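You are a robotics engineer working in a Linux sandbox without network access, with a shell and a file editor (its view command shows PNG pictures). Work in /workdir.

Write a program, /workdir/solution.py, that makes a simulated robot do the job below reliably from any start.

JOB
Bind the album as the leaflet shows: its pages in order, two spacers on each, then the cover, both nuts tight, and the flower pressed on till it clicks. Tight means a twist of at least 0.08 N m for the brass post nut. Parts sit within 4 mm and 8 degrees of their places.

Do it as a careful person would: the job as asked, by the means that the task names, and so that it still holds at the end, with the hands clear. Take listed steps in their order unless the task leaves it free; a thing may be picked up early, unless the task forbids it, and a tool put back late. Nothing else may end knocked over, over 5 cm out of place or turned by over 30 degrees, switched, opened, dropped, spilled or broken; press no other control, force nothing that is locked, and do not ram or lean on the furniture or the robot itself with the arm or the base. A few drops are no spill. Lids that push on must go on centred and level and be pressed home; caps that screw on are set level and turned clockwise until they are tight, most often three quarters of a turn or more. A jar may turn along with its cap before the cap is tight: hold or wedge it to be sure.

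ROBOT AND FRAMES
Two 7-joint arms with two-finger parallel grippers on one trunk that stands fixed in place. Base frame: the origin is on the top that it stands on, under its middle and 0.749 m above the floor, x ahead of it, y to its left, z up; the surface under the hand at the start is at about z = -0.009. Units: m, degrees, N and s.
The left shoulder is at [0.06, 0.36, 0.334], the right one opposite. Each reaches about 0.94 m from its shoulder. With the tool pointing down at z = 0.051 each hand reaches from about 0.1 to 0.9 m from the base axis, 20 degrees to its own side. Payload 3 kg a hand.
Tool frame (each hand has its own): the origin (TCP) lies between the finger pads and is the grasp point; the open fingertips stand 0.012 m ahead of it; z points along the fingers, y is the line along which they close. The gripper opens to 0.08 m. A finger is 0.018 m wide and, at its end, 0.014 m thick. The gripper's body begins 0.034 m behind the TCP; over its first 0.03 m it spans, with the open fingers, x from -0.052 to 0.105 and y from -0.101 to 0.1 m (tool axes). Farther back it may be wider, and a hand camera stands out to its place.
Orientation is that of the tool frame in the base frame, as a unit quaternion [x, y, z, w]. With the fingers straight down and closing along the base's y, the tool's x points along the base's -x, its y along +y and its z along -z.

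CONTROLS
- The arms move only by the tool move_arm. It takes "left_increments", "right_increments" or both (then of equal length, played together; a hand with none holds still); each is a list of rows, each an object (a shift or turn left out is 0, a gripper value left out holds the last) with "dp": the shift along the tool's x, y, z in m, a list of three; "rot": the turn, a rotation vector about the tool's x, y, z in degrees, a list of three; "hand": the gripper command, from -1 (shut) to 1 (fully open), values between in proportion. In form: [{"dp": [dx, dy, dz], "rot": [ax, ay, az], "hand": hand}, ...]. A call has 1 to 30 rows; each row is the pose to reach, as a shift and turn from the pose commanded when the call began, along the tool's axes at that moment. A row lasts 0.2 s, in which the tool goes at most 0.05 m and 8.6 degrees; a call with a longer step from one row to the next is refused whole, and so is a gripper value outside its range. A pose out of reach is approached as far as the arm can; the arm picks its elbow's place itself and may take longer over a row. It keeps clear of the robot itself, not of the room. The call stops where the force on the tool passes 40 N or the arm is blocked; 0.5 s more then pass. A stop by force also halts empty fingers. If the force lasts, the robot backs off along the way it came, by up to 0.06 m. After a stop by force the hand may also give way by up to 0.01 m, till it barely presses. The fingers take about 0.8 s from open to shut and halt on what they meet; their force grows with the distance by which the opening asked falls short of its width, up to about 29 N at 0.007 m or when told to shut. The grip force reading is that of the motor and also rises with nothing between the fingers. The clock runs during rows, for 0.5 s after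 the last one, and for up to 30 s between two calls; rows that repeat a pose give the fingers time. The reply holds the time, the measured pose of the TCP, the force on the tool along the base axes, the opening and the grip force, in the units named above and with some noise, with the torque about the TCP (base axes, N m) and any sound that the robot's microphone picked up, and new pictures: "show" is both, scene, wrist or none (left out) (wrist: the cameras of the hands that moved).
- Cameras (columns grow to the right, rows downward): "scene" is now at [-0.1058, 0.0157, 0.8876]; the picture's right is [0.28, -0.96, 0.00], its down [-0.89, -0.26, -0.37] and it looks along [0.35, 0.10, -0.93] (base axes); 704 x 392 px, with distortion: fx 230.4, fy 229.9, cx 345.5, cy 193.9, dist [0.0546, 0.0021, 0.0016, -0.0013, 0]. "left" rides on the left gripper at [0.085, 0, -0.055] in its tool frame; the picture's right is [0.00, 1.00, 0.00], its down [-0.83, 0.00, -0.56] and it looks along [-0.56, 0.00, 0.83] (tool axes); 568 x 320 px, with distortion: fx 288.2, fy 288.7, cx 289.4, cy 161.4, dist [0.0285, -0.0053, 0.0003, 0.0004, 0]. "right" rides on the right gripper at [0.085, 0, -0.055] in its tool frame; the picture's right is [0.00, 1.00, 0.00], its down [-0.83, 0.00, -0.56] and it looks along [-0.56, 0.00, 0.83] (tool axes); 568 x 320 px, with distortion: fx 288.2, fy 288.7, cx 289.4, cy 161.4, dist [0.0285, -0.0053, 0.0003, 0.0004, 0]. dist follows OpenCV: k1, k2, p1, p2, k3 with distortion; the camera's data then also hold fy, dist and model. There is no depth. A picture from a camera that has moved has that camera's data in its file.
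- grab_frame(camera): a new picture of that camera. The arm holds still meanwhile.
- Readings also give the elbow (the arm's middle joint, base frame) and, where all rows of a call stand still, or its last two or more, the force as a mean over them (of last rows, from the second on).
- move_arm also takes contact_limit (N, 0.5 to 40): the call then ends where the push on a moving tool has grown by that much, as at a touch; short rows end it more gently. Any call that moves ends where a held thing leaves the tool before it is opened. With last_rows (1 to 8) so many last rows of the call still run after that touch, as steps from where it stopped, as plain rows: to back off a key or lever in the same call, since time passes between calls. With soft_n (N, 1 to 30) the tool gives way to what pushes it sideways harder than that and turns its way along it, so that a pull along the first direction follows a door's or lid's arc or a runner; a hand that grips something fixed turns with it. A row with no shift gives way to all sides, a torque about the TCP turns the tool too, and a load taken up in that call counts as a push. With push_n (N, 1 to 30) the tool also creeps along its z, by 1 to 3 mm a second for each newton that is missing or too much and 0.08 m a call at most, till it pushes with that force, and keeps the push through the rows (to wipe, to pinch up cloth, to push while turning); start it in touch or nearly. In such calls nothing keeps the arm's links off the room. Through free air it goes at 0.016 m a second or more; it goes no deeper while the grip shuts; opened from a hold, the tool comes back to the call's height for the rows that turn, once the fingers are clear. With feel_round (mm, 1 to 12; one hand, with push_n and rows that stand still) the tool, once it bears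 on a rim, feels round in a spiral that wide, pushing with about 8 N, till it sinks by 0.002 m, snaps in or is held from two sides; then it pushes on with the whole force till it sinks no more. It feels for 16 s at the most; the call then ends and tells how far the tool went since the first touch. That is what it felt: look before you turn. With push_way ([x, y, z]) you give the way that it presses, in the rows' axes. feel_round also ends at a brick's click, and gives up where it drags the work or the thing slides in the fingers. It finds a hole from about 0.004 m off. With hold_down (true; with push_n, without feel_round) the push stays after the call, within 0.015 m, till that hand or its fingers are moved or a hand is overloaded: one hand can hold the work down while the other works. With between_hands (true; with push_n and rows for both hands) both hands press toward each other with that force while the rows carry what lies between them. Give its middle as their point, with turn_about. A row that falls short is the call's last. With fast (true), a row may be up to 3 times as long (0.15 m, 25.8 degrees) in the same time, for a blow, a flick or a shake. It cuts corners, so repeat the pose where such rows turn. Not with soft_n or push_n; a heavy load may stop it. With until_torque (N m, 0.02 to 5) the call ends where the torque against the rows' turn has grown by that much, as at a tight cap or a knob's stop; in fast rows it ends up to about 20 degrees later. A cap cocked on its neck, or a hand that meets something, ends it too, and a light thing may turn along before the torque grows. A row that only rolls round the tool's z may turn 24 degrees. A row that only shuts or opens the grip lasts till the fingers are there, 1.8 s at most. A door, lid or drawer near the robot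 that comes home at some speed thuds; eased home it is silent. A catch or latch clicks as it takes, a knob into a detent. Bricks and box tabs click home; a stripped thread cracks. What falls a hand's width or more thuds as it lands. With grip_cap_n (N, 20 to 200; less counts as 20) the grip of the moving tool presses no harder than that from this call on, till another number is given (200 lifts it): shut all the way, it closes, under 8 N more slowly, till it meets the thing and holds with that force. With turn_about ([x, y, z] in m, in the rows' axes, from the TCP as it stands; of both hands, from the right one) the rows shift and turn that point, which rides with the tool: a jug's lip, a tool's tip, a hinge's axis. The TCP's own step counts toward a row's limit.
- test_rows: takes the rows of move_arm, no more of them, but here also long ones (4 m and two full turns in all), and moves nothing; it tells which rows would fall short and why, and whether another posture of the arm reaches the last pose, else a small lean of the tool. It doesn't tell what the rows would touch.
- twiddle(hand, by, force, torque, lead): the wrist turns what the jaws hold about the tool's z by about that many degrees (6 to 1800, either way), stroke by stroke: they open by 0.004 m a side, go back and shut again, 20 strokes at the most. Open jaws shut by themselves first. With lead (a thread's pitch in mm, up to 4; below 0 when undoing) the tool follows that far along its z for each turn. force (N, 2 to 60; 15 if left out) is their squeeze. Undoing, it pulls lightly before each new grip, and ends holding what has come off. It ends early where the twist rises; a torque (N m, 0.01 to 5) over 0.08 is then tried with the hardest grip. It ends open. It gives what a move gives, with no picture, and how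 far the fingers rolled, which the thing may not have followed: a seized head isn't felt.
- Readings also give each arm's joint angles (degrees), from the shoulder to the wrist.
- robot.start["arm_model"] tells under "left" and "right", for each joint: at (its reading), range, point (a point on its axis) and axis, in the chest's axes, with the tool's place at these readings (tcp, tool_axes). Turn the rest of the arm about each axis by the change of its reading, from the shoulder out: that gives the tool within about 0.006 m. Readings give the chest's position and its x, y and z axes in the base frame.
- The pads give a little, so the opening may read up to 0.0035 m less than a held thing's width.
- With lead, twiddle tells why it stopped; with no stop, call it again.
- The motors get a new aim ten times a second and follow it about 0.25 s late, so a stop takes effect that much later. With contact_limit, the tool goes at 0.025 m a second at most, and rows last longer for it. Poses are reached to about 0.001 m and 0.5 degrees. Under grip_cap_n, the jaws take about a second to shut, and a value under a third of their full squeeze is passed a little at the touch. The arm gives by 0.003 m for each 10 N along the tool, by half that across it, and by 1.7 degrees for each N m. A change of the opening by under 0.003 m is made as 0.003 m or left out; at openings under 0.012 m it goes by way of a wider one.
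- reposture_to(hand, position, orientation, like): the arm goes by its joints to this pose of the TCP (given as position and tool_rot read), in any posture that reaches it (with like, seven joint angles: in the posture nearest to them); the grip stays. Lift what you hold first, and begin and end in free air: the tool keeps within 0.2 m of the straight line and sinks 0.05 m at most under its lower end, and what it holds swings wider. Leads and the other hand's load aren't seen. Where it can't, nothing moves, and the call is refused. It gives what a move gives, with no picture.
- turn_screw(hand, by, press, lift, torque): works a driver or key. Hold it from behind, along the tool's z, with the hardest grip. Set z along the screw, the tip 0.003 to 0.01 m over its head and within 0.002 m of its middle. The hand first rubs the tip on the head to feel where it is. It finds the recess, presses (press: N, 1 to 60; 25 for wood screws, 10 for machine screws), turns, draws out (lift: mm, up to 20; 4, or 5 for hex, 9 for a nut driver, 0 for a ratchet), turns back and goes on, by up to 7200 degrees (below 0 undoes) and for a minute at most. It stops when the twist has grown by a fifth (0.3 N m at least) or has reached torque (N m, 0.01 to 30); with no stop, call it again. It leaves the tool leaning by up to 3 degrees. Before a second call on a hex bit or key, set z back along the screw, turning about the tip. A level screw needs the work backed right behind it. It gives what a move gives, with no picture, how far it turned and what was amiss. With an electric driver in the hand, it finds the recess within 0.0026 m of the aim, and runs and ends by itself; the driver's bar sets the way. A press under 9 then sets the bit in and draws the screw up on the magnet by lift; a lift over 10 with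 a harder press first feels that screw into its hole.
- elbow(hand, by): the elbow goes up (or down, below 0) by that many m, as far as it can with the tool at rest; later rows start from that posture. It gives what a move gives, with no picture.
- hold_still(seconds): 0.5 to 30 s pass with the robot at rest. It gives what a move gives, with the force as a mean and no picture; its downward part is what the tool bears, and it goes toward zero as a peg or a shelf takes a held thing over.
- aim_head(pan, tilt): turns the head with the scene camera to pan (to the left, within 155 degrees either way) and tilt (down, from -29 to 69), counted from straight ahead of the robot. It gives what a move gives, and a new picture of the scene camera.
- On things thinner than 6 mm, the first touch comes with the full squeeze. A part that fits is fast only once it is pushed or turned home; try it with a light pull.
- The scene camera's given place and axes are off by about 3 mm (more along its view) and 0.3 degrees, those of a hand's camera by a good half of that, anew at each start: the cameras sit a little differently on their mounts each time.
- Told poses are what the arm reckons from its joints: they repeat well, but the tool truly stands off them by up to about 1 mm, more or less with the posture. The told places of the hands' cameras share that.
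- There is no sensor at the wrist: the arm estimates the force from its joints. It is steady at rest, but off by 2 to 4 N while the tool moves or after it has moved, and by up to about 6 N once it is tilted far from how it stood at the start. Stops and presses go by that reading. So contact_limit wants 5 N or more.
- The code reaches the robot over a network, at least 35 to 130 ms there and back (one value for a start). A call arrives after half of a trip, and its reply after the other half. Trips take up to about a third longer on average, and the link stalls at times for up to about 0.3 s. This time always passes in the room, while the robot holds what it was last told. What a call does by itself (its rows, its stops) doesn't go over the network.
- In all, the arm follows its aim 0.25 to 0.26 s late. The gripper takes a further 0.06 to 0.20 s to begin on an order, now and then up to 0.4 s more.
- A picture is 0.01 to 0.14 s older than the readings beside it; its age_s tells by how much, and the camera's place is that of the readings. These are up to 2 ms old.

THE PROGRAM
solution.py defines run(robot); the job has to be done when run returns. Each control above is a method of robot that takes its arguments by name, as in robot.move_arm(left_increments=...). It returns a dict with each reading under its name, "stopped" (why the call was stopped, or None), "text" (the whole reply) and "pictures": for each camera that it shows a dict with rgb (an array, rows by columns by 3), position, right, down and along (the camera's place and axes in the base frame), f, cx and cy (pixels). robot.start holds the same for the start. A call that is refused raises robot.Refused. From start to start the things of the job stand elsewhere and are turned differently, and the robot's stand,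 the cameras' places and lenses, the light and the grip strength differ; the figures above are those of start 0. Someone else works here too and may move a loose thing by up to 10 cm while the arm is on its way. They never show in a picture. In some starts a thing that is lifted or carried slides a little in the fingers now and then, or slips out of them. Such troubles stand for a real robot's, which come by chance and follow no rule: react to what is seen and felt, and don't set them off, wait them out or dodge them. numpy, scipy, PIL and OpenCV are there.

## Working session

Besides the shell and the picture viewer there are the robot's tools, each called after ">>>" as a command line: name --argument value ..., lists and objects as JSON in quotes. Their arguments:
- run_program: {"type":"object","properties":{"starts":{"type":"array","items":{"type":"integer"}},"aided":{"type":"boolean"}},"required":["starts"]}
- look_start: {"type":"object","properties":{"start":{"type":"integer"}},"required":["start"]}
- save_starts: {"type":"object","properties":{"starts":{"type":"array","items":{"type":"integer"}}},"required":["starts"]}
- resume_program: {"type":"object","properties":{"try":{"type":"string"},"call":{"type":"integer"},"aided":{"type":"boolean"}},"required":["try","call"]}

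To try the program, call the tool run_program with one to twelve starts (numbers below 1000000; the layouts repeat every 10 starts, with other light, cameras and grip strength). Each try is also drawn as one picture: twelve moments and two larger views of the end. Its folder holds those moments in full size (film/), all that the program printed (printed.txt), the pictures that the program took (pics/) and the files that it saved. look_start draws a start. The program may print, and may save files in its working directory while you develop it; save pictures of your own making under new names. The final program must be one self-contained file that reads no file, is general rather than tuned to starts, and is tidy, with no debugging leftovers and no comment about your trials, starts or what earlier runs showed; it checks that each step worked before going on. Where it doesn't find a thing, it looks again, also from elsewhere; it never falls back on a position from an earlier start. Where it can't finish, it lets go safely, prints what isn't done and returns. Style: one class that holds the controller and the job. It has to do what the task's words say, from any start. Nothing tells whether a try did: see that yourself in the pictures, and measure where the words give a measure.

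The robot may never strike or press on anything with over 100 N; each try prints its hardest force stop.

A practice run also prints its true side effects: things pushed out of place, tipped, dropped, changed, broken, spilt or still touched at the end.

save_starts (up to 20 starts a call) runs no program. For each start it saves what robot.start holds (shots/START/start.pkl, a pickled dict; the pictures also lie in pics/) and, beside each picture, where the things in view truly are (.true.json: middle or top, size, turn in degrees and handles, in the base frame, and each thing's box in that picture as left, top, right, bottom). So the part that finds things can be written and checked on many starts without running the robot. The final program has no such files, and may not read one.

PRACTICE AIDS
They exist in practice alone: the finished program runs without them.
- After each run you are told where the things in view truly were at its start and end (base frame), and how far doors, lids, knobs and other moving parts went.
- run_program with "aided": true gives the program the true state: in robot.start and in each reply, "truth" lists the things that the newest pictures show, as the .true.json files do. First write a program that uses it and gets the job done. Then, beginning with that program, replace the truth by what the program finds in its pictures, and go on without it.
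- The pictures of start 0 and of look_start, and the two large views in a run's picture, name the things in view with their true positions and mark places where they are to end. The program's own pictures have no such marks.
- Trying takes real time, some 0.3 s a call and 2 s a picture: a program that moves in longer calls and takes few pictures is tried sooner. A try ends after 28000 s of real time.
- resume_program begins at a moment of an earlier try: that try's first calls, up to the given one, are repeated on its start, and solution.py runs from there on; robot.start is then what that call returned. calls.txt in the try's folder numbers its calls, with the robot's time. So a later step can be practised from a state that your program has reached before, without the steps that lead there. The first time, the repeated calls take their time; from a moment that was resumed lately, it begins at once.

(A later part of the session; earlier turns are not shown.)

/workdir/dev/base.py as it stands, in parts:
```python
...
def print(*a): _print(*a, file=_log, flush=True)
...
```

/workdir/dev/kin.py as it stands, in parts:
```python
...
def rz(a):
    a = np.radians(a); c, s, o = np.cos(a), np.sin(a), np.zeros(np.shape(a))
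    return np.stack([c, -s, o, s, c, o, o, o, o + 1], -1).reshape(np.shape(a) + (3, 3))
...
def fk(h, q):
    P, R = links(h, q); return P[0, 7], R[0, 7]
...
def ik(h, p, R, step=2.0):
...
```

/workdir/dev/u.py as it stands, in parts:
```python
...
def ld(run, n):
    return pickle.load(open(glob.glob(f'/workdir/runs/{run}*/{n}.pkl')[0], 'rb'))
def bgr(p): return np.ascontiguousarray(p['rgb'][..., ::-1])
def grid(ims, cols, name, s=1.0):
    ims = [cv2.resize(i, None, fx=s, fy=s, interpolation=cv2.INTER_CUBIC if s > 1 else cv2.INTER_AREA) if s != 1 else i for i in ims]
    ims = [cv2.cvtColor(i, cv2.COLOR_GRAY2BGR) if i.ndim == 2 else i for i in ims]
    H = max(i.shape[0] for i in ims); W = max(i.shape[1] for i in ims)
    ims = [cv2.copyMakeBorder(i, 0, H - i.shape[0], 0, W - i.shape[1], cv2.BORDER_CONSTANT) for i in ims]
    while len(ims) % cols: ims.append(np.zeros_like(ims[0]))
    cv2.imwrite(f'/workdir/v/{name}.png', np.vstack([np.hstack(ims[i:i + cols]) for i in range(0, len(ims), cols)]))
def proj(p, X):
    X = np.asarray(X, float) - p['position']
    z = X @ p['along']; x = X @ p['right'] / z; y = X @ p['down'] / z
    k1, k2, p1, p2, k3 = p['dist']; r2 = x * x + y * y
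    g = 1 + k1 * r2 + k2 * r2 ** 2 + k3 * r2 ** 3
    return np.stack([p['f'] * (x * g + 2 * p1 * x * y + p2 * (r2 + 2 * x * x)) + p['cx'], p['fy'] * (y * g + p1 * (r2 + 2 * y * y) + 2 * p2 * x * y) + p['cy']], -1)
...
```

```bash
cd /workdir/runs && grep -n -E "TRY|FEEL|OPEN|force on|passed" 009_start2/log.txt | cut -c1-420 | head -40; echo; grep -v -E "^(go|joints|right_|chest|head|left_elbow|left_tool)" 009_start10/log.txt | cut -c1-500 | head -90
```

```text
18:go left [0.43  0.162 0.031] err [ 0.4 -0.3 14.3] [-0.33  0.16  0.03] F [-2.0, 0.8, 0.4] gap 0.0401 0.1 q [-81.6, -38.5, 121.8, 144.6, 70.4, 33.7, -109.0] t 29.6 stopped in row 5 (left hand): the force on the tool passed its limit at 40 N (the readings are from after the stop); the commanded pose is now the measured one
41:stopped in row 5 (left hand): the force on the tool passed its limit at 40 N (the readings are from after the stop); the commanded pose is now the measured one
48:TRY (0, 0) [ 0.2 -0.5  3.5] [ 0.6 -0.1 -7.1] [-0.3, 0.6, 2.4] None
53:TRY (1, 0) [ 1.  -0.2  3.5] [ 1.4 -0.2 -6.1] [-2.3, 2.1, 8.8] None
57:go left [0.3426 0.2236 0.0711] err [-0.4  0.1  8.5] [ 0.24  0.08 -0.16] F [-1.5, 0.8, 2.8] gap 0.0146 40.8 q [-56.0, -22.3, 99.3, 165.3, 64.4, 24.2, -107.2] t 55.9 stopped in row 7 (left hand): the force on the tool changed by as much as was asked; the commanded pose now lies on the row's line, as far along as the tool got
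80:stopped in row 7 (left hand): the force on the tool changed by as much as was asked; the commanded pose now lies on the row's line, as far along as the tool got
81:TRY (-1, 0) [-0.8 -0.3  3.5] [-1.1 -0.4  0.5] [-1.5, 0.8, 2.8] stopped in row 7 (left hand): the force on the tool changed by as much as was asked; the commanded pose now lies on the row's line, as far along as the tool got
85:go left [0.3436 0.2227 0.0711] err [ 0.4 -0.5  1.7] [-0.   -0.    0.16] F [-1.3, 1.6, 1.8] gap 0.0146 41.0 q [-61.2, -21.9, 104.7, 164.4, 65.8, 23.0, -108.4] t 62.5 stopped in row 12 (left hand): the force on the tool changed by as much as was asked; the commanded pose now lies on the row's line, as far along as the tool got
108:stopped in row 12 (left hand): the force on the tool changed by as much as was asked; the commanded pose now lies on the row's line, as far along as the tool got
109:TRY (0, 1) [0.2 1.4 2.8] [ 0.5  1.4 -6.3] [-1.3, 1.6, 1.8] stopped in row 12 (left hand): the force on the tool changed by as much as was asked; the commanded pose now lies on the row's line, as far along as the tool got
113:go left [0.3416 0.2226 0.0711] err [0.4 0.8 8.4] [0. 0. 0.] F [-2.1, 0.2, 0.1] gap 0.0146 41.1 q [-56.3, -21.2, 99.5, 165.5, 63.2, 23.3, -106.4] t 68.0 stopped in row 5 (left hand): the force on the tool changed by as much as was asked; the commanded pose now lies on the row's line, as far along as the tool got
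136:stopped in row 5 (left hand): the force on the tool changed by as much as was asked; the commanded pose now lies on the row's line, as far along as the tool got
137:TRY (0, -1) [ 0.2 -1.1  2.7] [-0.8 -0.6  0.4] [-2.1, 0.2, 0.1] stopped in row 5 (left hand): the force on the tool changed by as much as was asked; the commanded pose now lies on the row's line, as far along as the tool got
141:go left [0.3426 0.2206 0.0711] err [-0.2 -0.6  8.1] [ 0.    0.   -0.16] F [-1.8, 1.4, 0.0] gap 0.0146 41.2 q [-56.5, -21.0, 99.9, 165.2, 62.7, 23.1, -105.6] t 73.1 stopped in row 6 (left hand): the force on the tool changed by as much as was asked; the commanded pose now lies on the row's line, as far along as the tool got
164:stopped in row 6 (left hand): the force on the tool changed by as much as was asked; the commanded pose now lies on the row's line, as far along as the tool got
165:TRY (2, 0) [ 2.9 -0.9  2.6] [ 2.6 -0.2  0.1] [-1.8, 1.4, 0.0] stopped in row 6 (left hand): the force on the tool changed by as much as was asked; the commanded pose now lies on the row's line, as far along as the tool got
169:go left [0.3426 0.2246 0.0711] err [-0.6  0.4  8.2] [-0.   -0.    0.16] F [-1.7, 0.2, 5.4] gap 0.0146 41.1 q [-56.8, -20.1, 99.4, 165.7, 62.0, 22.3, -105.9] t 78.4 stopped in row 7 (left hand): the force on the tool changed by as much as was asked; the commanded pose now lies on the row's line, as far along as the tool got
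192:stopped in row 7 (left hand): the force on the tool changed by as much as was asked; the commanded pose now lies on the row's line, as far along as the tool got
193:TRY (-2, 0) [-2.  -0.2  3.5] [-2.4 -0.5  0.2] [-1.7, 0.2, 5.4] stopped in row 7 (left hand): the force on the tool changed by as much as was asked; the commanded pose now lies on the row's line, as far along as the tool got
197:go left [0.3446 0.2227 0.0711] err [-0.1 -0.8  1.6] [0. 0. 0.] F [-1.1, 1.5, 1.7] gap 0.0146 41.5 q [-62.8, -19.8, 105.7, 164.6, 63.2, 21.2, -106.8] t 85.2 stopped in row 12 (left hand): the force on the tool changed by as much as was asked; the commanded pose now lies on the row's line, as far along as the tool got
220:stopped in row 12 (left hand): the force on the tool changed by as much as was asked; the commanded pose now lies on the row's line, as far along as the tool got
221:TRY (0, 2) [0.3 2.4 3.1] [ 0.8  1.9 -6.4] [-1.1, 1.5, 1.7] stopped in row 12 (left hand): the force on the tool changed by as much as was asked; the commanded pose now lies on the row's line, as far along as the tool got
225:go left [0.3406 0.2226 0.0711] err [0.7 0.5 8. ] [0. 0. 0.] F [-2.4, 0.4, 1.1] gap 0.0146 40.8 q [-56.8, -19.0, 99.4, 165.9, 60.5, 21.4, -104.6] t 90.9 stopped in row 7 (left hand): the force on the tool changed by as much as was asked; the commanded pose now lies on the row's line, as far along as the tool got
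248:stopped in row 7 (left hand): the force on the tool changed by as much as was asked; the commanded pose now lies on the row's line, as far along as the tool got
249:TRY (0, -2) [-0.2 -1.8  3.3] [-0.5 -1.3  0. ] [-2.4, 0.4, 1.1] stopped in row 7 (left hand): the force on the tool changed by as much as was asked; the commanded pose now lies on the row's line, as far along as the tool got
253:go left [0.3426 0.2196 0.0711] err [-0.4 -0.1  8.1] [0. 0. 0.] F [-2.1, 0.8, 1.0] gap 0.0146 40.0 q [-57.4, -18.8, 100.2, 165.6, 59.8, 21.2, -103.7] t 96.4 stopped in row 6 (left hand): the force on the tool changed by as much as was asked; the commanded pose now lies on the row's line, as far along as the tool got
276:stopped in row 6 (left hand): the force on the tool changed by as much as was asked; the commanded pose now lies on the row's line, as far along as the tool got
277:TRY (3, 0) [ 3.1 -0.5  3.3] [ 3.1 -0.4  0.1] [-2.1, 0.8, 1.0] stopped in row 6 (left hand): the force on the tool changed by as much as was asked; the commanded pose now lies on the row's line, as far along as the tool got
281:go left [0.3425 0.2256 0.0711] err [-0.2 -0.   8. ] [ 0.    0.   -0.16] F [-1.8, 1.0, 0.7] gap 0.0146 41.2 q [-57.8, -17.8, 99.5, 166.2, 58.9, 20.3, -104.0] t 101.6 stopped in row 6 (left hand): the force on the tool changed by as much as was asked; the commanded pose now lies on the row's line, as far along as the tool got
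304:stopped in row 6 (left hand): the force on the tool changed by as much as was asked; the commanded pose now lies on the row's line, as far along as the tool got
305:TRY (-3, 0) [-3.2 -0.1  3.4] [-3.  -0.2  0. ] [-1.8, 1.0, 0.7] stopped in row 6 (left hand): the force on the tool changed by as much as was asked; the commanded pose now lies on the row's line, as far along as the tool got
309:go left [0.3456 0.2227 0.0711] err [ 0.  -0.1  7.9] [-0.   -0.    0.16] F [-1.7, 0.8, 1.5] gap 0.0146 41.1 q [-59.3, -17.6, 100.8, 165.6, 57.9, 20.2, -103.2] t 106.9 stopped in row 6 (left hand): the force on the tool changed by as much as was asked; the commanded pose now lies on the row's line, as far along as the tool got
332:stopped in row 6 (left hand): the force on the tool changed by as much as was asked; the commanded pose now lies on the row's line, as far along as the tool got
333:TRY (0, 3) [0.1 3.2 2.6] [ 0.1  3.  -0.1] [-1.7, 0.8, 1.5] stopped in row 6 (left hand): the force on the tool changed by as much as was asked; the commanded pose now lies on the row's line, as far along as the tool got
337:go left [0.3396 0.2226 0.0711] err [0.  0.  7.9] [0. 0. 0.] F [-0.3, 0.8, 1.7] gap 0.0146 41.0 q [-57.1, -16.7, 99.3, 166.6, 57.4, 19.4, -102.3] t 112.4 stopped in row 7 (left hand): the force on the tool changed by as much as was asked; the commanded pose now lies on the row's line, as far along as the tool got
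360:stopped in row 7 (left hand): the force on the tool changed by as much as was asked; the commanded pose now lies on the row's line, as far along as the tool got
361:TRY (0, -3) [-0.1 -2.8  3.1] [-0.  -3.  -0.1] [-0.3, 0.8, 1.7] stopped in row 7 (left hand): the force on the tool changed by as much as was asked; the commanded pose now lies on the row's line, as far along as the tool got
364:FEEL time: 117.5 | left_position: [0.3444, 0.2214, 0.0725] | left_too ... {'stopped': 'stopped in row 5 (left hand): the force on the tool passed its limit at 40 N (the readings are from after the stop); the commanded pose is now the measured one', 'time': 117.5, 'left_position': [0.3444, 0.2214, 0.0725], 'left_force': [-1.8, 1.9, 1.9], 'left_mean force': [-2.18, 1.4, 2.18], 'left_wrist_torque': [-0.08, -0.24, -0
367:OPEN time: 121.2 | left_position: [0.3442, 0.2213, 0.0329] | left_too ... {'stopped': None, 'time': 121.2, 'left_position': [0.3442, 0.2213, 0.0329], 'left_force': [-0.4, 1.4, 2.7], 'left_mean force': [-0.27, 1.44, 2.83], 'left_wrist_torque': [-0.1, -0.05, 0.03], 'left_finger_gap': 0.0247, 'left_grasp_force': 0.1, "left joints allow a turn about the tool's z of": [100.0, -240.0], 'stops so far': '2, the hardest a

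<class 'list'> [{'name': 'yellow album page', 'centre': [0.06, 0.2, 0.0], 'size': [0.126, 0.086, 0.01], 'yaw': -101.0, 'tilt': 0, 'foot_top_z': [-0.005, 0.005]}, {'name': 'green album page', 'centre': [0.327, -0.25, 0.0], 'size': [0.126, 0.086, 0.01], 'yaw': -69.0, 'tilt': 0, 'foot_top_z': [-0.005, 0.005]}, {'name
time: 25.9
left_position: [0.2164, 0.1597, 0.0923]
left_force: [1.4, 1.2, -0.2]
left_wrist_torque: [-0.01, 0.16, 0.12]
left_finger_gap: 0.08
left_grasp_force: 0.1
left_joint angles: [-6.1, -64.4, 93.2, 173.8, 90.2, 64.2, -83.4]
left hand out of reach, approached as far as the arm can: row 3 (row 3: joint 4 at its end (1 is at the shoulder); short by 0.014 m and 0.0 degrees)
left joints allow a turn about the tool's z of: [120.0, -200.0]
time: 28.6
left_position: [0.2432, 0.1831, 0.0922]
left_force: [1.9, 0.2, 0.1]
left_wrist_torque: [0.02, 0.21, -0.01]
left_finger_gap: 0.08
left_grasp_force: 0.0
left_joint angles: [-14.5, -59.5, 91.9, 173.8, 88.2, 59.5, -91.4]
left hand out of reach, approached as far as the arm can: row 3 (row 3: joint 4 at its end (1 is at the shoulder); short by 0.019 m and 0.0 degrees)
left joints allow a turn about the tool's z of: [110.0, -210.0]
time: 29.5
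left_position: [0.2451, 0.182, 0.1042]
left_force: [1.3, -0.4, -1.9]
left_wrist_torque: [0.11, 0.06, 0.13]
left_finger_gap: 0.08
left_grasp_force: 0.0
left_joint angles: [-13.5, -69.3, 90.7, 173.7, 88.3, 69.7, -90.9]
left hand out of reach, approached as far as the arm can: row 1 (row 1: joint 4 at its end (1 is at the shoulder); short by 0.012 m and 0.0 degrees)
left joints allow a turn about the tool's z of: [110.0, -210.0]
time: 30.9
left_position: [0.235, 0.0742, 0.1091]
left_force: [1.4, 0.8, -1.6]
left_wrist_torque: [-0.02, 0.21, 0.14]
left_finger_gap: 0.04
left_grasp_force: 0.0
left_joint angles: [-15.5, -70.0, 92.4, 160.0, 85.0, 70.8, -78.2]
left hand out of reach, approached as far as the arm can: row 4 (row 4: the arm would meet the robot's body; short by 0.007 m and 0.0 degrees)
left joints allow a turn about the tool's z of: [130.0, -10.0]
time: 46.8
left_position: [0.2762, 0.1876, 0.0774]
left_force: [-0.7, 0.7, 6.8]
left_wrist_torque: [-0.01, 0.04, 0.08]
left_finger_gap: 0.0208
left_grasp_force: 38.7
left_joint angles: [-24.3, -9.4, 78.2, 173.7, 48.5, 12.7, -78.2]
left joints allow a turn about the tool's z of: [130.0, -210.0]
stopped in row 6 (left hand): the force on the tool changed by as much as was asked; the commanded pose now lies on the row's line, as far along as the tool got
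NUT time: 46.8 | left_position: [0.2762, 0.1876, 0.0774] | left_tool ... {'stopped': "stopped in row 6 (left hand): the force on the tool changed by as much as was asked; the commanded pose now lies on the row's line, as far along as the tool got", 'time': 46.8, 'left_position': [0.2762, 0.1876, 0.0774], 'left_force': [-0.7, 0.7, 6.8], 'left_wrist_torque': [-0.01, 0.04, 0.08], 'left_finger_gap': 0.0208, 'left_grasp_force': 38.7, "left joints allow a turn about the tool's z of": [130.0, -210.0], 
depth [ 0.37791081 -0.5328786   0.        ]
time: 99.8
left_position: [0.2776, 0.1872, 0.078]
left_force: [2.3, 0.3, 0.5]
left_wrist_torque: [0.1, 0.21, -0.02]
left_finger_gap: 0.0211
left_grasp_force: 19.1
left_joint angles: [-24.2, -9.6, 77.4, 173.7, 44.8, 13.0, -209.4]
fingers rolled: 271.0
strokes: 9
stopped: the arm has no room for the strokes
depth [ 1.77791081 -0.9328786   0.6       ]
time: 168.7
left_position: [0.2784, 0.1861, 0.079]
left_force: [0.7, 1.7, -0.8]
left_mean force: [0.58, 1.67, -0.65]
left_wrist_torque: [-0.16, 0.15, 0.18]
left_finger_gap: 0.0335
left_grasp_force: 0.1
left_joint angles: [-19.9, -8.8, 70.8, 173.7, 37.5, 13.9, -209.7]
fingers rolled: 382.0
strokes: 9
depth [ 2.57791081 -2.0328786   1.6       ]
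time: 170.7
left_position: [0.2794, 0.1851, 0.0888]
left_force: [2.3, 0.8, -1.9]
left_wrist_torque: [-0.07, 0.33, 0.13]
left_finger_gap: 0.0403
left_grasp_force: 0.1
left_joint angles: [-10.9, -11.8, 62.2, 173.7, 38.1, 17.3, -209.9]
left hand out of reach, approached as far as the arm can: row 2 (row 2: joint 4, 7 at its end (1 is at the shoulder); short by 0.011 m and 0.0 degrees)
left joints allow a turn about the tool's z of: [0.0, -350.0]
time: 191.4
left_position: [0.3924, 0.0103, 0.0157]
left_force: [-1.0, 1.5, 0.9]
left_wrist_torque: [0.03, -0.12, 0.12]
left_finger_gap: 0.0236
left_grasp_force: 38.6
left_joint angles: [-74.3, -47.0, 128.8, 131.6, 70.1, 37.4, -84.2]
left joints allow a turn about the tool's z of: [150.0, -100.0]
stopped in row 7 (left hand): the force on the tool changed by as much as was asked; the commanded pose now lies on the row's line, as far along as the tool got
FL time: 191.4 | left_position: [0.3924, 0.0103, 0.0157] | left_too ... {'stopped': "stopped in row 7 (left hand): the force on the tool changed by as much as was asked; the commanded pose now lies on the row's line, as far along as the tool got", 'time': 191.4, 'left_position': [0.3924, 0.0103, 0.0157], 'left_force': [-1.0, 1.5, 0.9], 'left_wrist_torque': [0.03, -0.12, 0.12], 'left_finger_gap': 0.0236, 'left_grasp_force': 38.6, "left joints allow a turn about the tool's z of": [150.0, -100.0], 
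depth [0.90652589 0.28628798 4.1       ]
```

```bash
cd /workdir/runs && for r in 009_start2 009_start10; do grep -E "^(go|joints) left" $r/log.txt | sed -E 's/ F \[[^]]*\]//; s/gap [0-9.]+ [0-9.]+//; s/stopped in row.*/STOP/; s/ None//; s/  +/ /g' | head -22 | cut -c1-170; echo; done; grep -E "^PUSH|^depth" 009_start10/log.txt | tail -6 | cut -c50-700; grep FEEL 009_start2/log.txt | cut -c380-1200
```

```text
go left [0.4756 0.4745 0.33 ] err [ 0. 0.3 -0.3] [0. 0. 0.] q [-16.4, -19.9, 0.9, 140.2, 0.4, 59.7, -15.7] t 0.8
go left [0.44 0.4745 0.36 ] err [-0.4 -0.5 -0.1] [ 0. -0.11 0.11] q [-16.8, -28.0, 0.0, 142.6, 0.0, 65.3, -16.7] t 1.8
joints left [ -0. -35.7 -0. 145.4 0. 70.3 0. ] [ 0. -35.8 0.1 145.5 -0.1 70.3 0.2] [0.42 0.36 0.38] [-0.3 -0.3 0.1] 5.2
joints left [-60. -35.7 -0. 145.4 0. 70.3 0. ] [-58.3 -35.8 -1.6 145.5 -0.8 70.2 0.8] [0.24 0.672 0.38 ] [-0.7 0.2 0.1] 9.2
joints left [ 27.9 -44. 0.3 168.2 0.3 55.8 -61. ] [ 28. -44.1 0.3 168.3 0.3 55.8 -61.1] [0.317 0.222 0.264] [-0.7 0. -0. ] 16.4
go left [0.3675 0.2009 0.094 ] err [-0.2 -0.3 0. ] [ 0. -0.16 0.11] q [27.8, -0.5, -0.4, 165.6, 0.4, 14.9, -62.1] t 18.8
go left [0.3175 0.2 0.094 ] err [ 0.4 -0.1 0.3] [-0.08 -0.24 0.03] q [30.0, -6.1, 2.2, 173.2, 1.3, 12.7, -58.1] t 20.1
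go left [0.2675 0.1991 0.094 ] err [-0.8 0.4 -0.6] [-0. 0.16 -0.13] q [-19.8, -31.9, 82.3, 173.8, 72.6, 33.2, -97.3] t 22.0
go left [0.3431 0.2224 0.094 ] err [0.1 0.3 0.1] [0.24 0.08 0.03] q [-47.7, -26.2, 90.5, 165.6, 63.2, 29.7, -106.1] t 23.5
go left [0.2911 0.2215 0.094 ] err [0.4 0.2 0.2] [-0.08 0.08 -0.13] q [-28.2, -29.6, 82.1, 172.8, 69.9, 31.2, -103.2] t 24.9
go left [0.2911 0.2215 0.116 ] err [-0.1 -0.1 0.1] [-0.08 0.08 0.03] q [-21.7, -38.9, 75.3, 173.7, 67.9, 40.9, -101.2] t 25.9
go left [0.43 0.162 0.116] err [0.4 0.6 0.3] [0.08 0.24 0.03] q [-65.4, -33.2, 101.4, 148.1, 56.4, 39.9, -100.1] t 27.7
go left [0.43 0.162 0.031] err [ 0.4 -0.3 14.3] [-0.33 0.16 0.03] q [-81.6, -38.5, 121.8, 144.6, 70.4, 33.7, -109.0] t 29.6 STOP
go left [0.43 0.162 0.0105] err [-0.5 0.2 0.8] [-0.41 0.08 -0. ] q [-86.8, -43.1, 128.7, 141.9, 78.1, 32.3, -113.9] t 32.1
go left [0.43 0.162 0.0105] err [-0.5 0.2 0.6] [-0.08 0.08 0. ] q [-86.9, -43.1, 128.6, 141.8, 77.7, 32.7, -113.7] t 33.5
go left [0.43 0.162 0.116] err [-0.5 0.2 0.3] [0.24 0.08 0. ] q [-65.4, -31.9, 101.7, 148.5, 55.4, 38.7, -99.3] t 35.5
go left [0.3426 0.2226 0.0871] err [-0.5 0.3 1. ] [0.24 0.08 0. ] q [-50.4, -24.8, 93.8, 165.6, 64.2, 27.5, -106.6] t 38.6
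go left [0.3426 0.2226 0.0821] err [-0.5 -0.2 0.5] [0.24 0.08 0. ] q [-53.6, -24.0, 97.3, 165.2, 65.1, 26.1, -107.4] t 39.8
go left [0.3426 0.2226 0.0711] err [-0.1 -0.6 0.9] [0.24 0.08 0. ] q [-60.6, -23.5, 104.8, 164.2, 68.2, 24.3, -109.8] t 43.0
go left [0.3426 0.2226 0.0871] err [-0.1 -0. 0.8] [0.24 0.08 0. ] q [-50.6, -24.3, 93.9, 165.6, 63.6, 26.9, -106.2] t 44.8
go left [0.3426 0.2216 0.0871] err [-0. -0. 0.7] [0.24 0.08 0. ] q [-50.7, -24.3, 94.0, 165.5, 63.6, 27.0, -106.1] t 45.6
go left [0.3426 0.2216 0.0821] err [-0.2 -0. 0.5] [0.24 0.08 0. ] q [-53.7, -23.4, 97.3, 165.2, 64.5, 25.6, -106.8] t 46.8

go left [0.4443 0.4802 0.33 ] err [ 0. -0.1 0.9] [ 0. -0.11 0. ] q [-15.6, -25.3, -1.6, 144.8, -0.8, 60.4, -16.7] t 1.0
go left [0.44 0.4802 0.36 ] err [ 0. 0. -0.1] [0. 0. 0.] q [-15.6, -27.6, -1.8, 142.2, -0.9, 65.3, -16.8] t 1.8
joints left [ -0. -35.7 -0. 145.4 0. 70.3 0. ] [ 0.1 -35.7 0.1 145.4 -0.1 70.2 0.3] [0.42 0.36 0.38] [-0. -0.7 -0.4] 5.0
joints left [-60. -35.7 -0. 145.4 0. 70.3 0. ] [-58.5 -35.6 -1.2 145.3 -0.8 70.5 1. ] [0.24 0.672 0.38 ] [-0. 0. -0.2] 10.2
joints left [ 68.3 -58.7 -28.8 171.9 -26.8 65.8 -20. ] [ 66.4 -57.4 -26.5 171.8 -24.5 65.1 -21.7] [0.25 0.186 0.263] [-0.2 -0.6 0.4] 18.4
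go left [0.3016 0.1691 0.093 ] err [-0.6 0.1 -0.4] [0.15 0.17 0.09] q [92.6, -8.7, -63.5, 170.7, -30.5, 15.5, -25.0] t 20.7
go left [0.2519 0.1638 0.093 ] err [0.3 0.6 0.1] [-0.08 -0.09 -0. ] q [-8.5, -18.6, 72.6, 173.8, 57.1, 21.2, -76.1] t 24.4
go left [0.2021 0.1586 0.093 ] err [14.3 1.1 -0.7] [ 0. -0. 0.09] q [-6.1, -64.4, 93.2, 173.8, 90.2, 64.2, -83.4] t 25.9
go left [0.2754 0.1884 0.093 ] err [-0.2 -0.6 0.5] [0.16 0.01 0.08] q [-24.8, -65.3, 93.6, 170.0, 89.0, 65.2, -98.0] t 27.4
go left [0.2237 0.183 0.093 ] err [19.5 0.1 -0.8] [0. 0. 0.] q [-14.5, -59.5, 91.9, 173.8, 88.2, 59.5, -91.4] t 28.6
go left [0.2432 0.1831 0.115 ] err [ 1.9 -1.1 -10.8] [0.32 0.18 0.08] q [-13.5, -69.3, 90.7, 173.7, 88.3, 69.7, -90.9] t 29.5
go left [ 0.224 -0.049 0.115] err [ 11. 123.2 -5.9] [0.32 0.18 0.16] q [-15.5, -70.0, 92.4, 160.0, 85.0, 70.8, -78.2] t 30.9
go left [ 0.224 -0.049 0.03 ] err [ 0.7 -0.7 -1.1] [0. 0. 0.] q [30.2, 27.2, 29.8, 143.0, -44.8, 18.5, 16.5] t 35.2
go left [ 0.224 -0.049 0.0095] err [ 0.4 -0.3 -0.1] [0. 0. 0.] q [33.6, 30.2, 25.6, 141.5, -48.8, 16.5, 19.6] t 37.1
go left [ 0.224 -0.049 0.0095] err [ 0.4 -0.3 -0.1] [0. 0. 0.] q [33.6, 30.2, 25.5, 141.5, -48.8, 16.5, 19.6] t 38.4
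go left [ 0.224 -0.049 0.115] err [-0.2 -0.3 0.2] [0. 0. 0.] q [13.5, 11.6, 51.3, 148.1, -20.1, 26.3, -1.6] t 40.2
go left [0.2758 0.1881 0.0974] err [-0.2 -0.7 -0.2] [0. 0. 0.] q [-13.6, -19.8, 70.1, 173.6, 55.4, 23.1, -82.0] t 43.5
go left [0.2758 0.1881 0.0814] err [ 0.1 -0.7 0. ] [-0.08 -0.09 0. ] q [-21.3, -11.6, 76.0, 173.5, 50.9, 14.9, -79.7] t 44.9
go left [0.2758 0.1881 0.0674] err [ 0.4 -0.5 10. ] [-0.08 -0.09 -0.08] q [-24.3, -9.4, 78.2, 173.7, 48.5, 12.7, -78.2] t 46.8 STOP
go left [0.2784 0.1861 0.079 ] err [ 0. -0.1 0. ] [0. 0. 0.] q [-19.9, -8.7, 70.8, 173.7, 37.5, 13.9, -209.7] t 169.7
go left [0.2784 0.1861 0.129 ] err [ 1. -1. -40.2] [0. 0. 0.] q [-10.9, -11.8, 62.2, 173.7, 38.1, 17.3, -209.9] t 170.7
go left [0.2794 0.1851 0.0888] err [ 0.1 -0.2 -0.7] [ 0.32 0.02 -0.16] q [-26.4, -23.9, 85.2, 170.9, 66.2, 26.5, -89.3] t 175.0

, 0.0157] | left_too ... {'stopped': None, 'time': 194.1, 'left_position': [0.3925, 0.0099, 0.0157], 'left_force': [0.1, 2.7, 9.7], 'left_mean force': [-0.05, 2.71, 9.78], 'left_wrist_torque': [-0.01, 0.16, 0.11], 'left_finger_gap': 0.0236, 'left_grasp_force': 38.5, "left joints allow a turn about the tool's z of": [150.0, -100.0]}

 0.0155] | left_tool ... {'stopped': None, 'time': 196.7, 'left_position': [0.393, 0.0093, 0.0155], 'left_force': [-0.1, 2.8, 17.4], 'left_mean force': [-0.78, 3.31, 17.29], 'left_wrist_torque': [-0.04, 0.2, 0.11], 'left_finger_gap': 0.0236, 'left_grasp_force': 39.4, "left joints allow a turn about the tool's z of": [150.0, -100.0]}

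, 0.0125] | left_too ... {'stopped': None, 'time': 199.3, 'left_position': [0.3931, 0.0092, 0.0125], 'left_force': [0.9, 3.5, 27.0], 'left_mean force': [0.42, 3.01, 24.58], 'left_wrist_torque': [-0.23, 0.36, 0.12], 'left_finger_gap': 0.0236, 'left_grasp_force': 38.8, "left joints allow a turn about the tool's z of": [150.0, -100.0]}

left_wrist_torque': [-0.08, -0.24, -0.1], 'left_finger_gap': 0.0146, 'left_grasp_force': 41.4, "left joints allow a turn about the tool's z of": [140.0, -230.0], 'stops so far': '2, the hardest at 40 N', 'stopped in row 5 (left hand)': 'the force on the tool passed its limit at 40 N (the readings are from after the stop); the commanded pose is now the measured one'}
```

View /workdir/runs/009_start10/film.png

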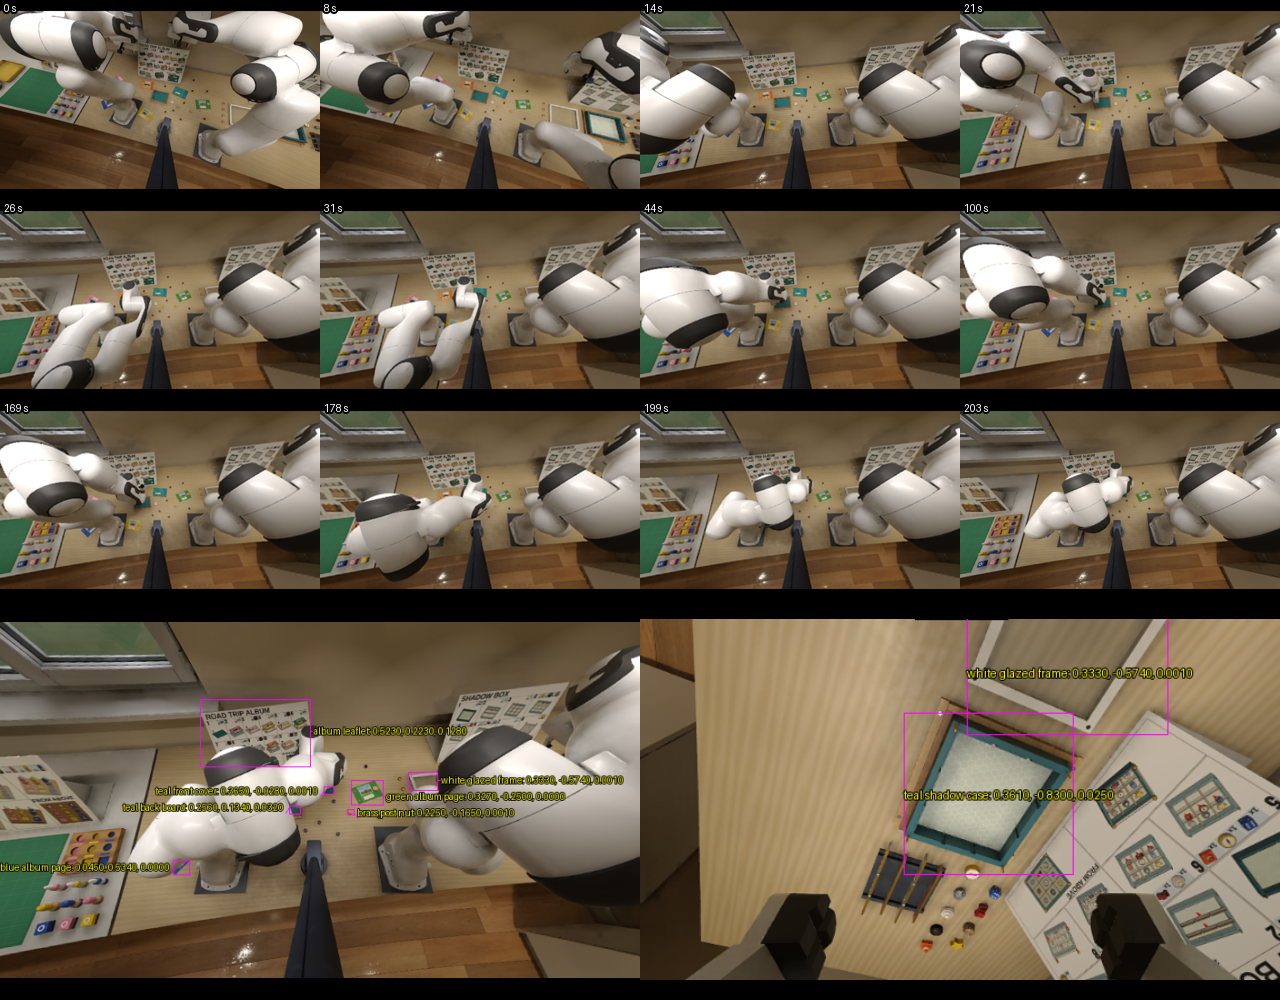

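```bash
cd /workdir/dev && python3 -c "
from u import *
ims=[bgr(ld('009_start10',n)['pic'])[160:,170:400] for n in ['nut_at','nut_up','nut_over','nut_on','nut_tw0','nut_tw1','nut_after','flower_at','fl_low','fl_over','fl_on','fl_after']]+[bgr(ld('009_start2',n)['pic'])[160:,170:400] for n in ['over0','in0','released','after']]
grid(ims,4,'a',2)
for n in ['nut_on','nut_tw0','nut_tw1','nut_after','fl_on','fl_after']:
    print(n,[(t['name'],t['centre'],t['yaw'],t['tilt'],t['foot_top_z']) for t in ld('009_start10',n)['truth'] if 'nut' in t['name'] or 'flower' in t['name']])
from kin import *
q=np.array([-65.4,-33.2,101.4,148.1,56.4,39.9,-100.1]); p,R=fk('left',q)
for z in np.linspace(p[2],0.0105,12):
    Q=ik('left',np.r_[p[:2],z],R,0.02); q=Q[((Q-q)**2).sum(1).argmin()]
print(q.round(1))
"; grep -i -E "sound|click" ../runs/009_start10/log.txt ../runs/009_start10/calls.txt | head -3; tail -12 ../runs/009_start10/calls.txt | cut -c1-200; sed -n 42,45p ../runs/009_start2/log.txt | cut -c1-100;  sed -n 362,367p ../runs/009_start2/log.txt | cut -c1-250
```

```text
nut_on [('brass post nut', [0.225, -0.165, 0.001], 142.0, 0, [-0.005, 0.006]), ('brass post nut', [0.276, 0.188, 0.069], -3.0, 0, [0.063, 0.074]), ('white flower', [0.246, 0.01, 0.0], 154.0, 0, [-0.005, 0.004])]
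nut_tw0 [('brass post nut', [0.225, -0.165, 0.001], 142.0, 0, [-0.005, 0.006]), ('brass post nut', [0.276, 0.189, 0.068], 87.0, 0, [0.063, 0.074]), ('white flower', [0.246, 0.01, 0.0], 154.0, 0, [-0.005, 0.004])]
nut_tw1 [('brass post nut', [0.225, -0.165, 0.001], 142.0, 0, [-0.005, 0.006]), ('brass post nut', [0.276, 0.188, 0.067], 65.0, 0, [0.062, 0.073]), ('white flower', [0.246, 0.01, 0.0], 154.0, 0, [-0.005, 0.004])]
nut_after [('brass post nut', [0.225, -0.165, 0.001], 142.0, 0, [-0.005, 0.006]), ('brass post nut', [0.276, 0.188, 0.067], 65.0, 0, [0.062, 0.073]), ('white flower', [0.246, 0.01, 0.0], 154.0, 0, [-0.005, 0.004])]
fl_on [('brass post nut', [0.225, -0.165, 0.001], 142.0, 0, [-0.005, 0.006]), ('brass post nut', [0.276, 0.188, 0.067], 65.0, 0, [0.062, 0.073]), ('white flower', [0.392, 0.011, 0.007], 154.0, 0, [0.002, 0.011])]
fl_after [('brass post nut', [0.225, -0.165, 0.001], 142.0, 0, [-0.005, 0.006]), ('brass post nut', [0.276, 0.188, 0.067], 65.0, 0, [0.062, 0.073]), ('white flower', [0.393, 0.01, 0.006], 155.0, 16, [-0.003, 0.014])]
[ -86.4  -44.2  127.7  141.5   77.8   34.2 -113.8]
58 188.2 s move_arm
59 188.2 s grab_frame
60 189.4 s move_arm
61 189.5 s grab_frame
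62 191.4 s move_arm
63 191.5 s grab_frame
64 194.1 s move_arm
65 196.7 s move_arm
66 199.3 s move_arm
67 201.7 s move_arm
68 203.3 s move_arm
69 203.4 s grab_frame
go left [0.43   0.162  0.0105] err [-0.5  0.2  0.8] [-0.41  0.08 -0.  ] F [-2.8, 1.4, 2.2] gap 0.040
go left [0.43   0.162  0.0105] err [-0.5  0.2  0.6] [-0.08  0.08  0.  ] F [-2.7, 1.7, 3.8] gap 0.014
go left [0.43  0.162 0.116] err [-0.5  0.2  0.3] [0.24 0.08 0.  ] F [-0.8, 0.0, -0.1] gap 0.0146 40.
go left [0.3426 0.2226 0.0871] err [-0.5  0.3  1. ] [0.24 0.08 0.  ] F [0.2, -0.8, 1.6] gap 0.0146 4
go left [0.3396 0.2226 0.0871] err [0.1 0.4 0.2] [-0.08  0.08 -0.  ] F [-0.1, 1.3, -0.3] gap 0.0146 41.0 q [-49.7, -18.3, 91.7, 167.1, 56.4, 21.8, -101.3] t 113.7 None
go left [0.3446 0.2207 0.0811] err [-0.   0.3  0.1] [0. 0. 0.] F [-2.2, 1.2, 1.0] gap 0.0146 41.5 q [-57.0, -17.0, 98.5, 166.0, 56.1, 20.0, -101.5] t 115.4 None
FEEL time: 117.5 | left_position: [0.3444, 0.2214, 0.0725] | left_too ... {'stopped': 'stopped in row 5 (left hand): the force on the tool passed its limit at 40 N (the readings are from after the stop); the commanded pose is now the measured one', '
go left [0.3444 0.2214 0.033 ] err [-0.2 -0.1 -0.1] [-0.08  0.24 -0.13] F [-0.1, 1.4, 2.9] gap 0.0146 40.9 q [-84.6, -25.3, 130.0, 159.6, 79.7, 19.2, -119.7] t 120.2 None
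go left [0.3444 0.2214 0.033 ] err [-0.2 -0.1 -0.1] [-0.08  0.24  0.03] F [-0.4, 1.4, 2.7] gap 0.0247 0.1 q [-84.6, -25.3, 130.0, 159.6, 79.7, 19.2, -119.7] t 121.2 None
OPEN time: 121.2 | left_position: [0.3442, 0.2213, 0.0329] | left_too ... {'stopped': None, 'time': 121.2, 'left_position': [0.3442, 0.2213, 0.0329], 'left_force': [-0.4, 1.4, 2.7], 'left_mean force': [-0.27, 1.44, 2.83], 'left_wrist_torque': [-0.1, 
```

View /workdir/v/a.png

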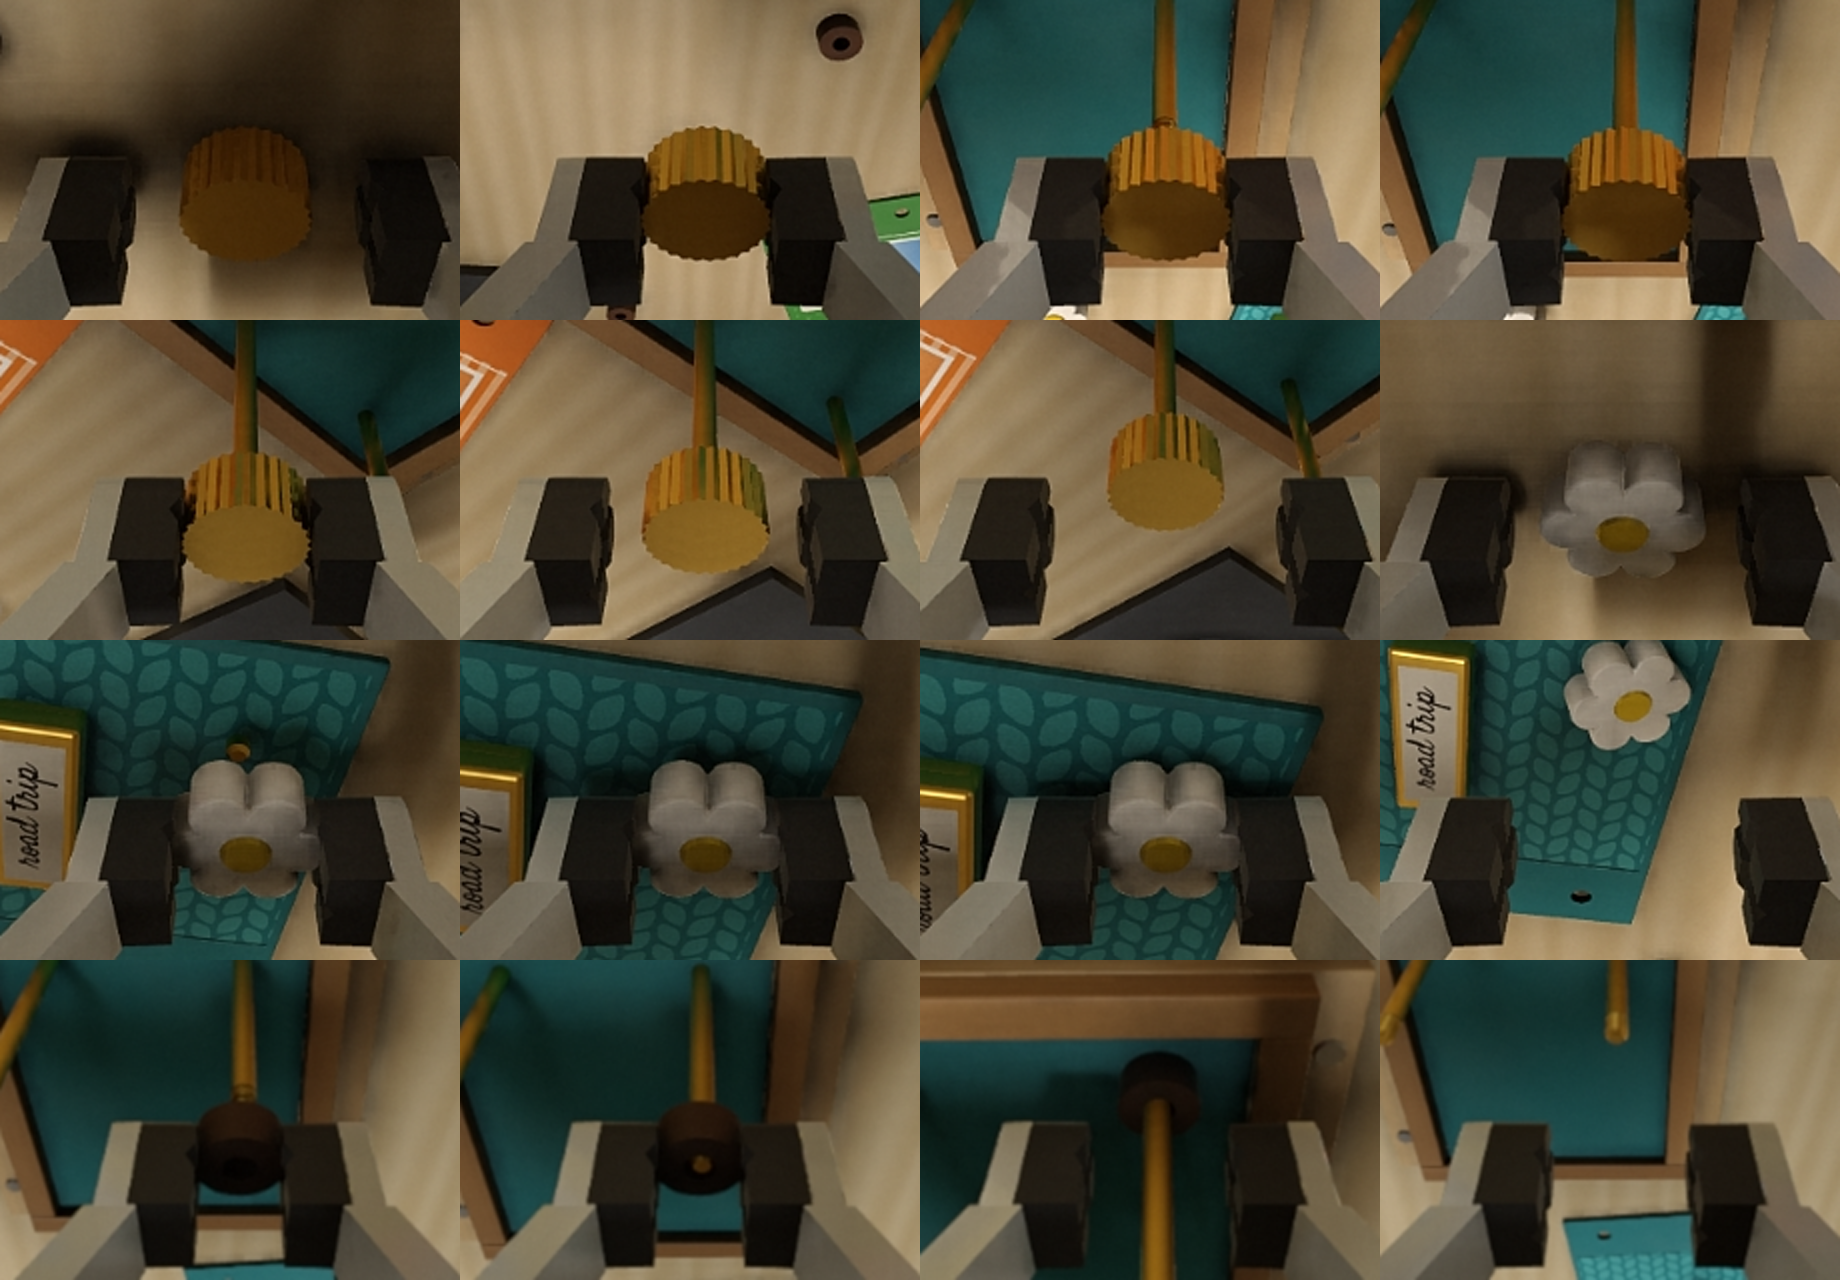

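```bash
cd /workdir/dev && cat > stats.py <<'EOF'
from u import *
from kin import rz
import collections
S=collections.defaultdict(list)
def chroma(rgb):
    l=np.log(rgb.astype(np.float32)+10); return np.stack([l.mean(-1),l[...,0]-l[...,1],l[...,1]-l[...,2]],-1)
for s in range(10,20):
    for h in ('left','right'):
        D=[ld(f'007_start{s}',f'{h}{k}') for k in range(6)]
        X=np.stack(np.meshgrid(np.arange(.17,.42,.005),np.arange(-.45,.45,.005),[-.005]),-1).reshape(-1,3)
        v=[];ind=[]
        for d in D:
            uv=proj(d['pic'],X).round().astype(int); ok=(uv[:,0]>=0)&(uv[:,0]<568)&(uv[:,1]>=0)&(uv[:,1]<235)&((X-d['pic']['position'])@d['pic']['along']>.2)
            v.append(chroma(d['pic']['rgb'][uv[ok,1],uv[ok,0]]))
            if ok.sum()>800: ind.append(np.median(v[-1],0).round(2).tolist())
        ref=np.median(np.concatenate(v),0); print(s,h,ref.round(2),np.ptp(ind,axis=0).round(2))
        for d in D:
            c=chroma(cv2.blur(d['pic']['rgb'],(3,3)))-ref
            for t in d['truth']:
                n=t['name']; pts=[]
                if 'page' in n or 'cover' in n: pts=[(-.05,0,.002),(-.055,.012,.002)]
                elif 'spacer' in n: pts=[(.0045,0,.007),(-.0045,0,.007)]
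                elif 'nut' in n: pts=[(0,0,.011)]
                elif 'flower' in n: pts=[(.007,0,.009),(-.007,0,.009)]
                elif 'board' in n: pts=[(0,0,.003),(.03,0,.003)]
                for p in pts:
                    X1=np.r_[t['centre'][:2],t['foot_top_z'][0]]+rz(t['yaw'])@p
                    u,w=proj(d['pic'],X1).round().astype(int)
                    if 5<u<563 and 5<w<235: S[n].append(c[w,u])
im=np.full((800,1000,3),255,np.uint8)
col={'pink':(180,120,255),'yellow':(0,220,255),'green':(0,160,0),'blue':(255,60,0),'orange':(0,120,255),'teal':(150,150,0),'brown':(30,50,100),'brass':(0,0,0),'white':(160,160,160)}
for g in np.arange(-2,2,.5):
    cv2.line(im,(int(600+g*300),0),(int(600+g*300),800),(200,200,200) if g else (0,0,0)); cv2.line(im,(0,int(500-g*300)),(1000,int(500-g*300)),(200,200,200) if g else (0,0,0))
for n,v in S.items():
    v=np.array(v); print(n,len(v),np.percentile(v,[3,50,97],axis=0).T.round(2).tolist())
    for a in v: cv2.circle(im,(int(600+a[1]*300),int(500-a[2]*300)),2,col[n.split()[0]],-1)
cv2.imwrite('../v/a.png',im)
EOF
python3 stats.py | sed -E 's/([0-9]\.[0-9]{2})[0-9]+/\1/g'
```

```text
10 left [4.91 0.14 0.26] [0.35 0.02 0.06]
10 right [4.86 0.16 0.3 ] [0.31 0.01 0.04]
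11 left [5.14 0.12 0.27] [0.24 0.01 0.03]
11 right [5.05 0.13 0.3 ] [0.12 0.   0.01]
12 left [5.1  0.11 0.19] [0.19 0.01 0.03]
12 right [5.15 0.11 0.21] [0.15 0.01 0.02]
13 left [4.9  0.11 0.31] [0.19 0.01 0.05]
13 right [4.96 0.14 0.31] [0.22 0.01 0.04]
14 left [5.05 0.12 0.29] [0.09 0.02 0.04]
14 right [4.89 0.08 0.27] [0.12 0.02 0.05]
15 left [5.18 0.14 0.26] [0.21 0.01 0.03]
15 right [5.05 0.13 0.28] [0.13 0.01 0.03]
16 left [5.23 0.16 0.23] [0.14 0.01 0.02]
16 right [5.18 0.13 0.2 ] [0.08 0.03 0.03]
17 left [4.8  0.14 0.3 ] [0.16 0.02 0.03]
17 right [4.83 0.15 0.29] [0.2  0.02 0.04]
18 left [5.11 0.15 0.25] [0.18 0.01 0.03]
18 right [4.86 0.14 0.24] [0.23 0.02 0.03]
19 left [5.11 0.17 0.28] [0.14 0.01 0.01]
19 right [5.02 0.12 0.23] [0.14 0.01 0.02]
pink album page 57 [[-0.29, -0.09, 0.33], [0.25, 0.33, 0.4], [-0.39, -0.35, -0.31]]
brass post nut 46 [[-0.86, 0.08, 0.41], [-0.15, 0.07, 0.21], [0.02, 0.52, 0.8]]
brown spacer 765 [[-1.47, -0.81, -0.36], [0.02, 0.12, 0.28], [-0.11, -0.02, 0.16]]
orange album page 84 [[-0.61, -0.34, -0.11], [0.16, 0.45, 0.51], [0.28, 0.63, 0.7]]
teal front cover 99 [[-0.69, -0.46, -0.25], [-0.89, -0.85, -0.78], [-0.25, -0.23, -0.19]]
green album page 79 [[-0.89, -0.59, -0.38], [-0.72, -0.65, -0.61], [0.38, 0.45, 0.52]]
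yellow album page 69 [[-0.66, -0.22, 0.0], [0.03, 0.06, 0.08], [0.89, 0.99, 1.13]]
teal back board 19 [[-0.67, -0.48, -0.39], [-0.94, -0.9, -0.85], [-0.25, -0.23, -0.21]]
white flower 30 [[-0.42, 0.27, 0.48], [-0.12, -0.07, -0.02], [-0.18, -0.13, 0.19]]
blue album page 54 [[-0.6, -0.37, -0.22], [-0.52, -0.47, -0.42], [-0.81, -0.77, -0.68]]
```

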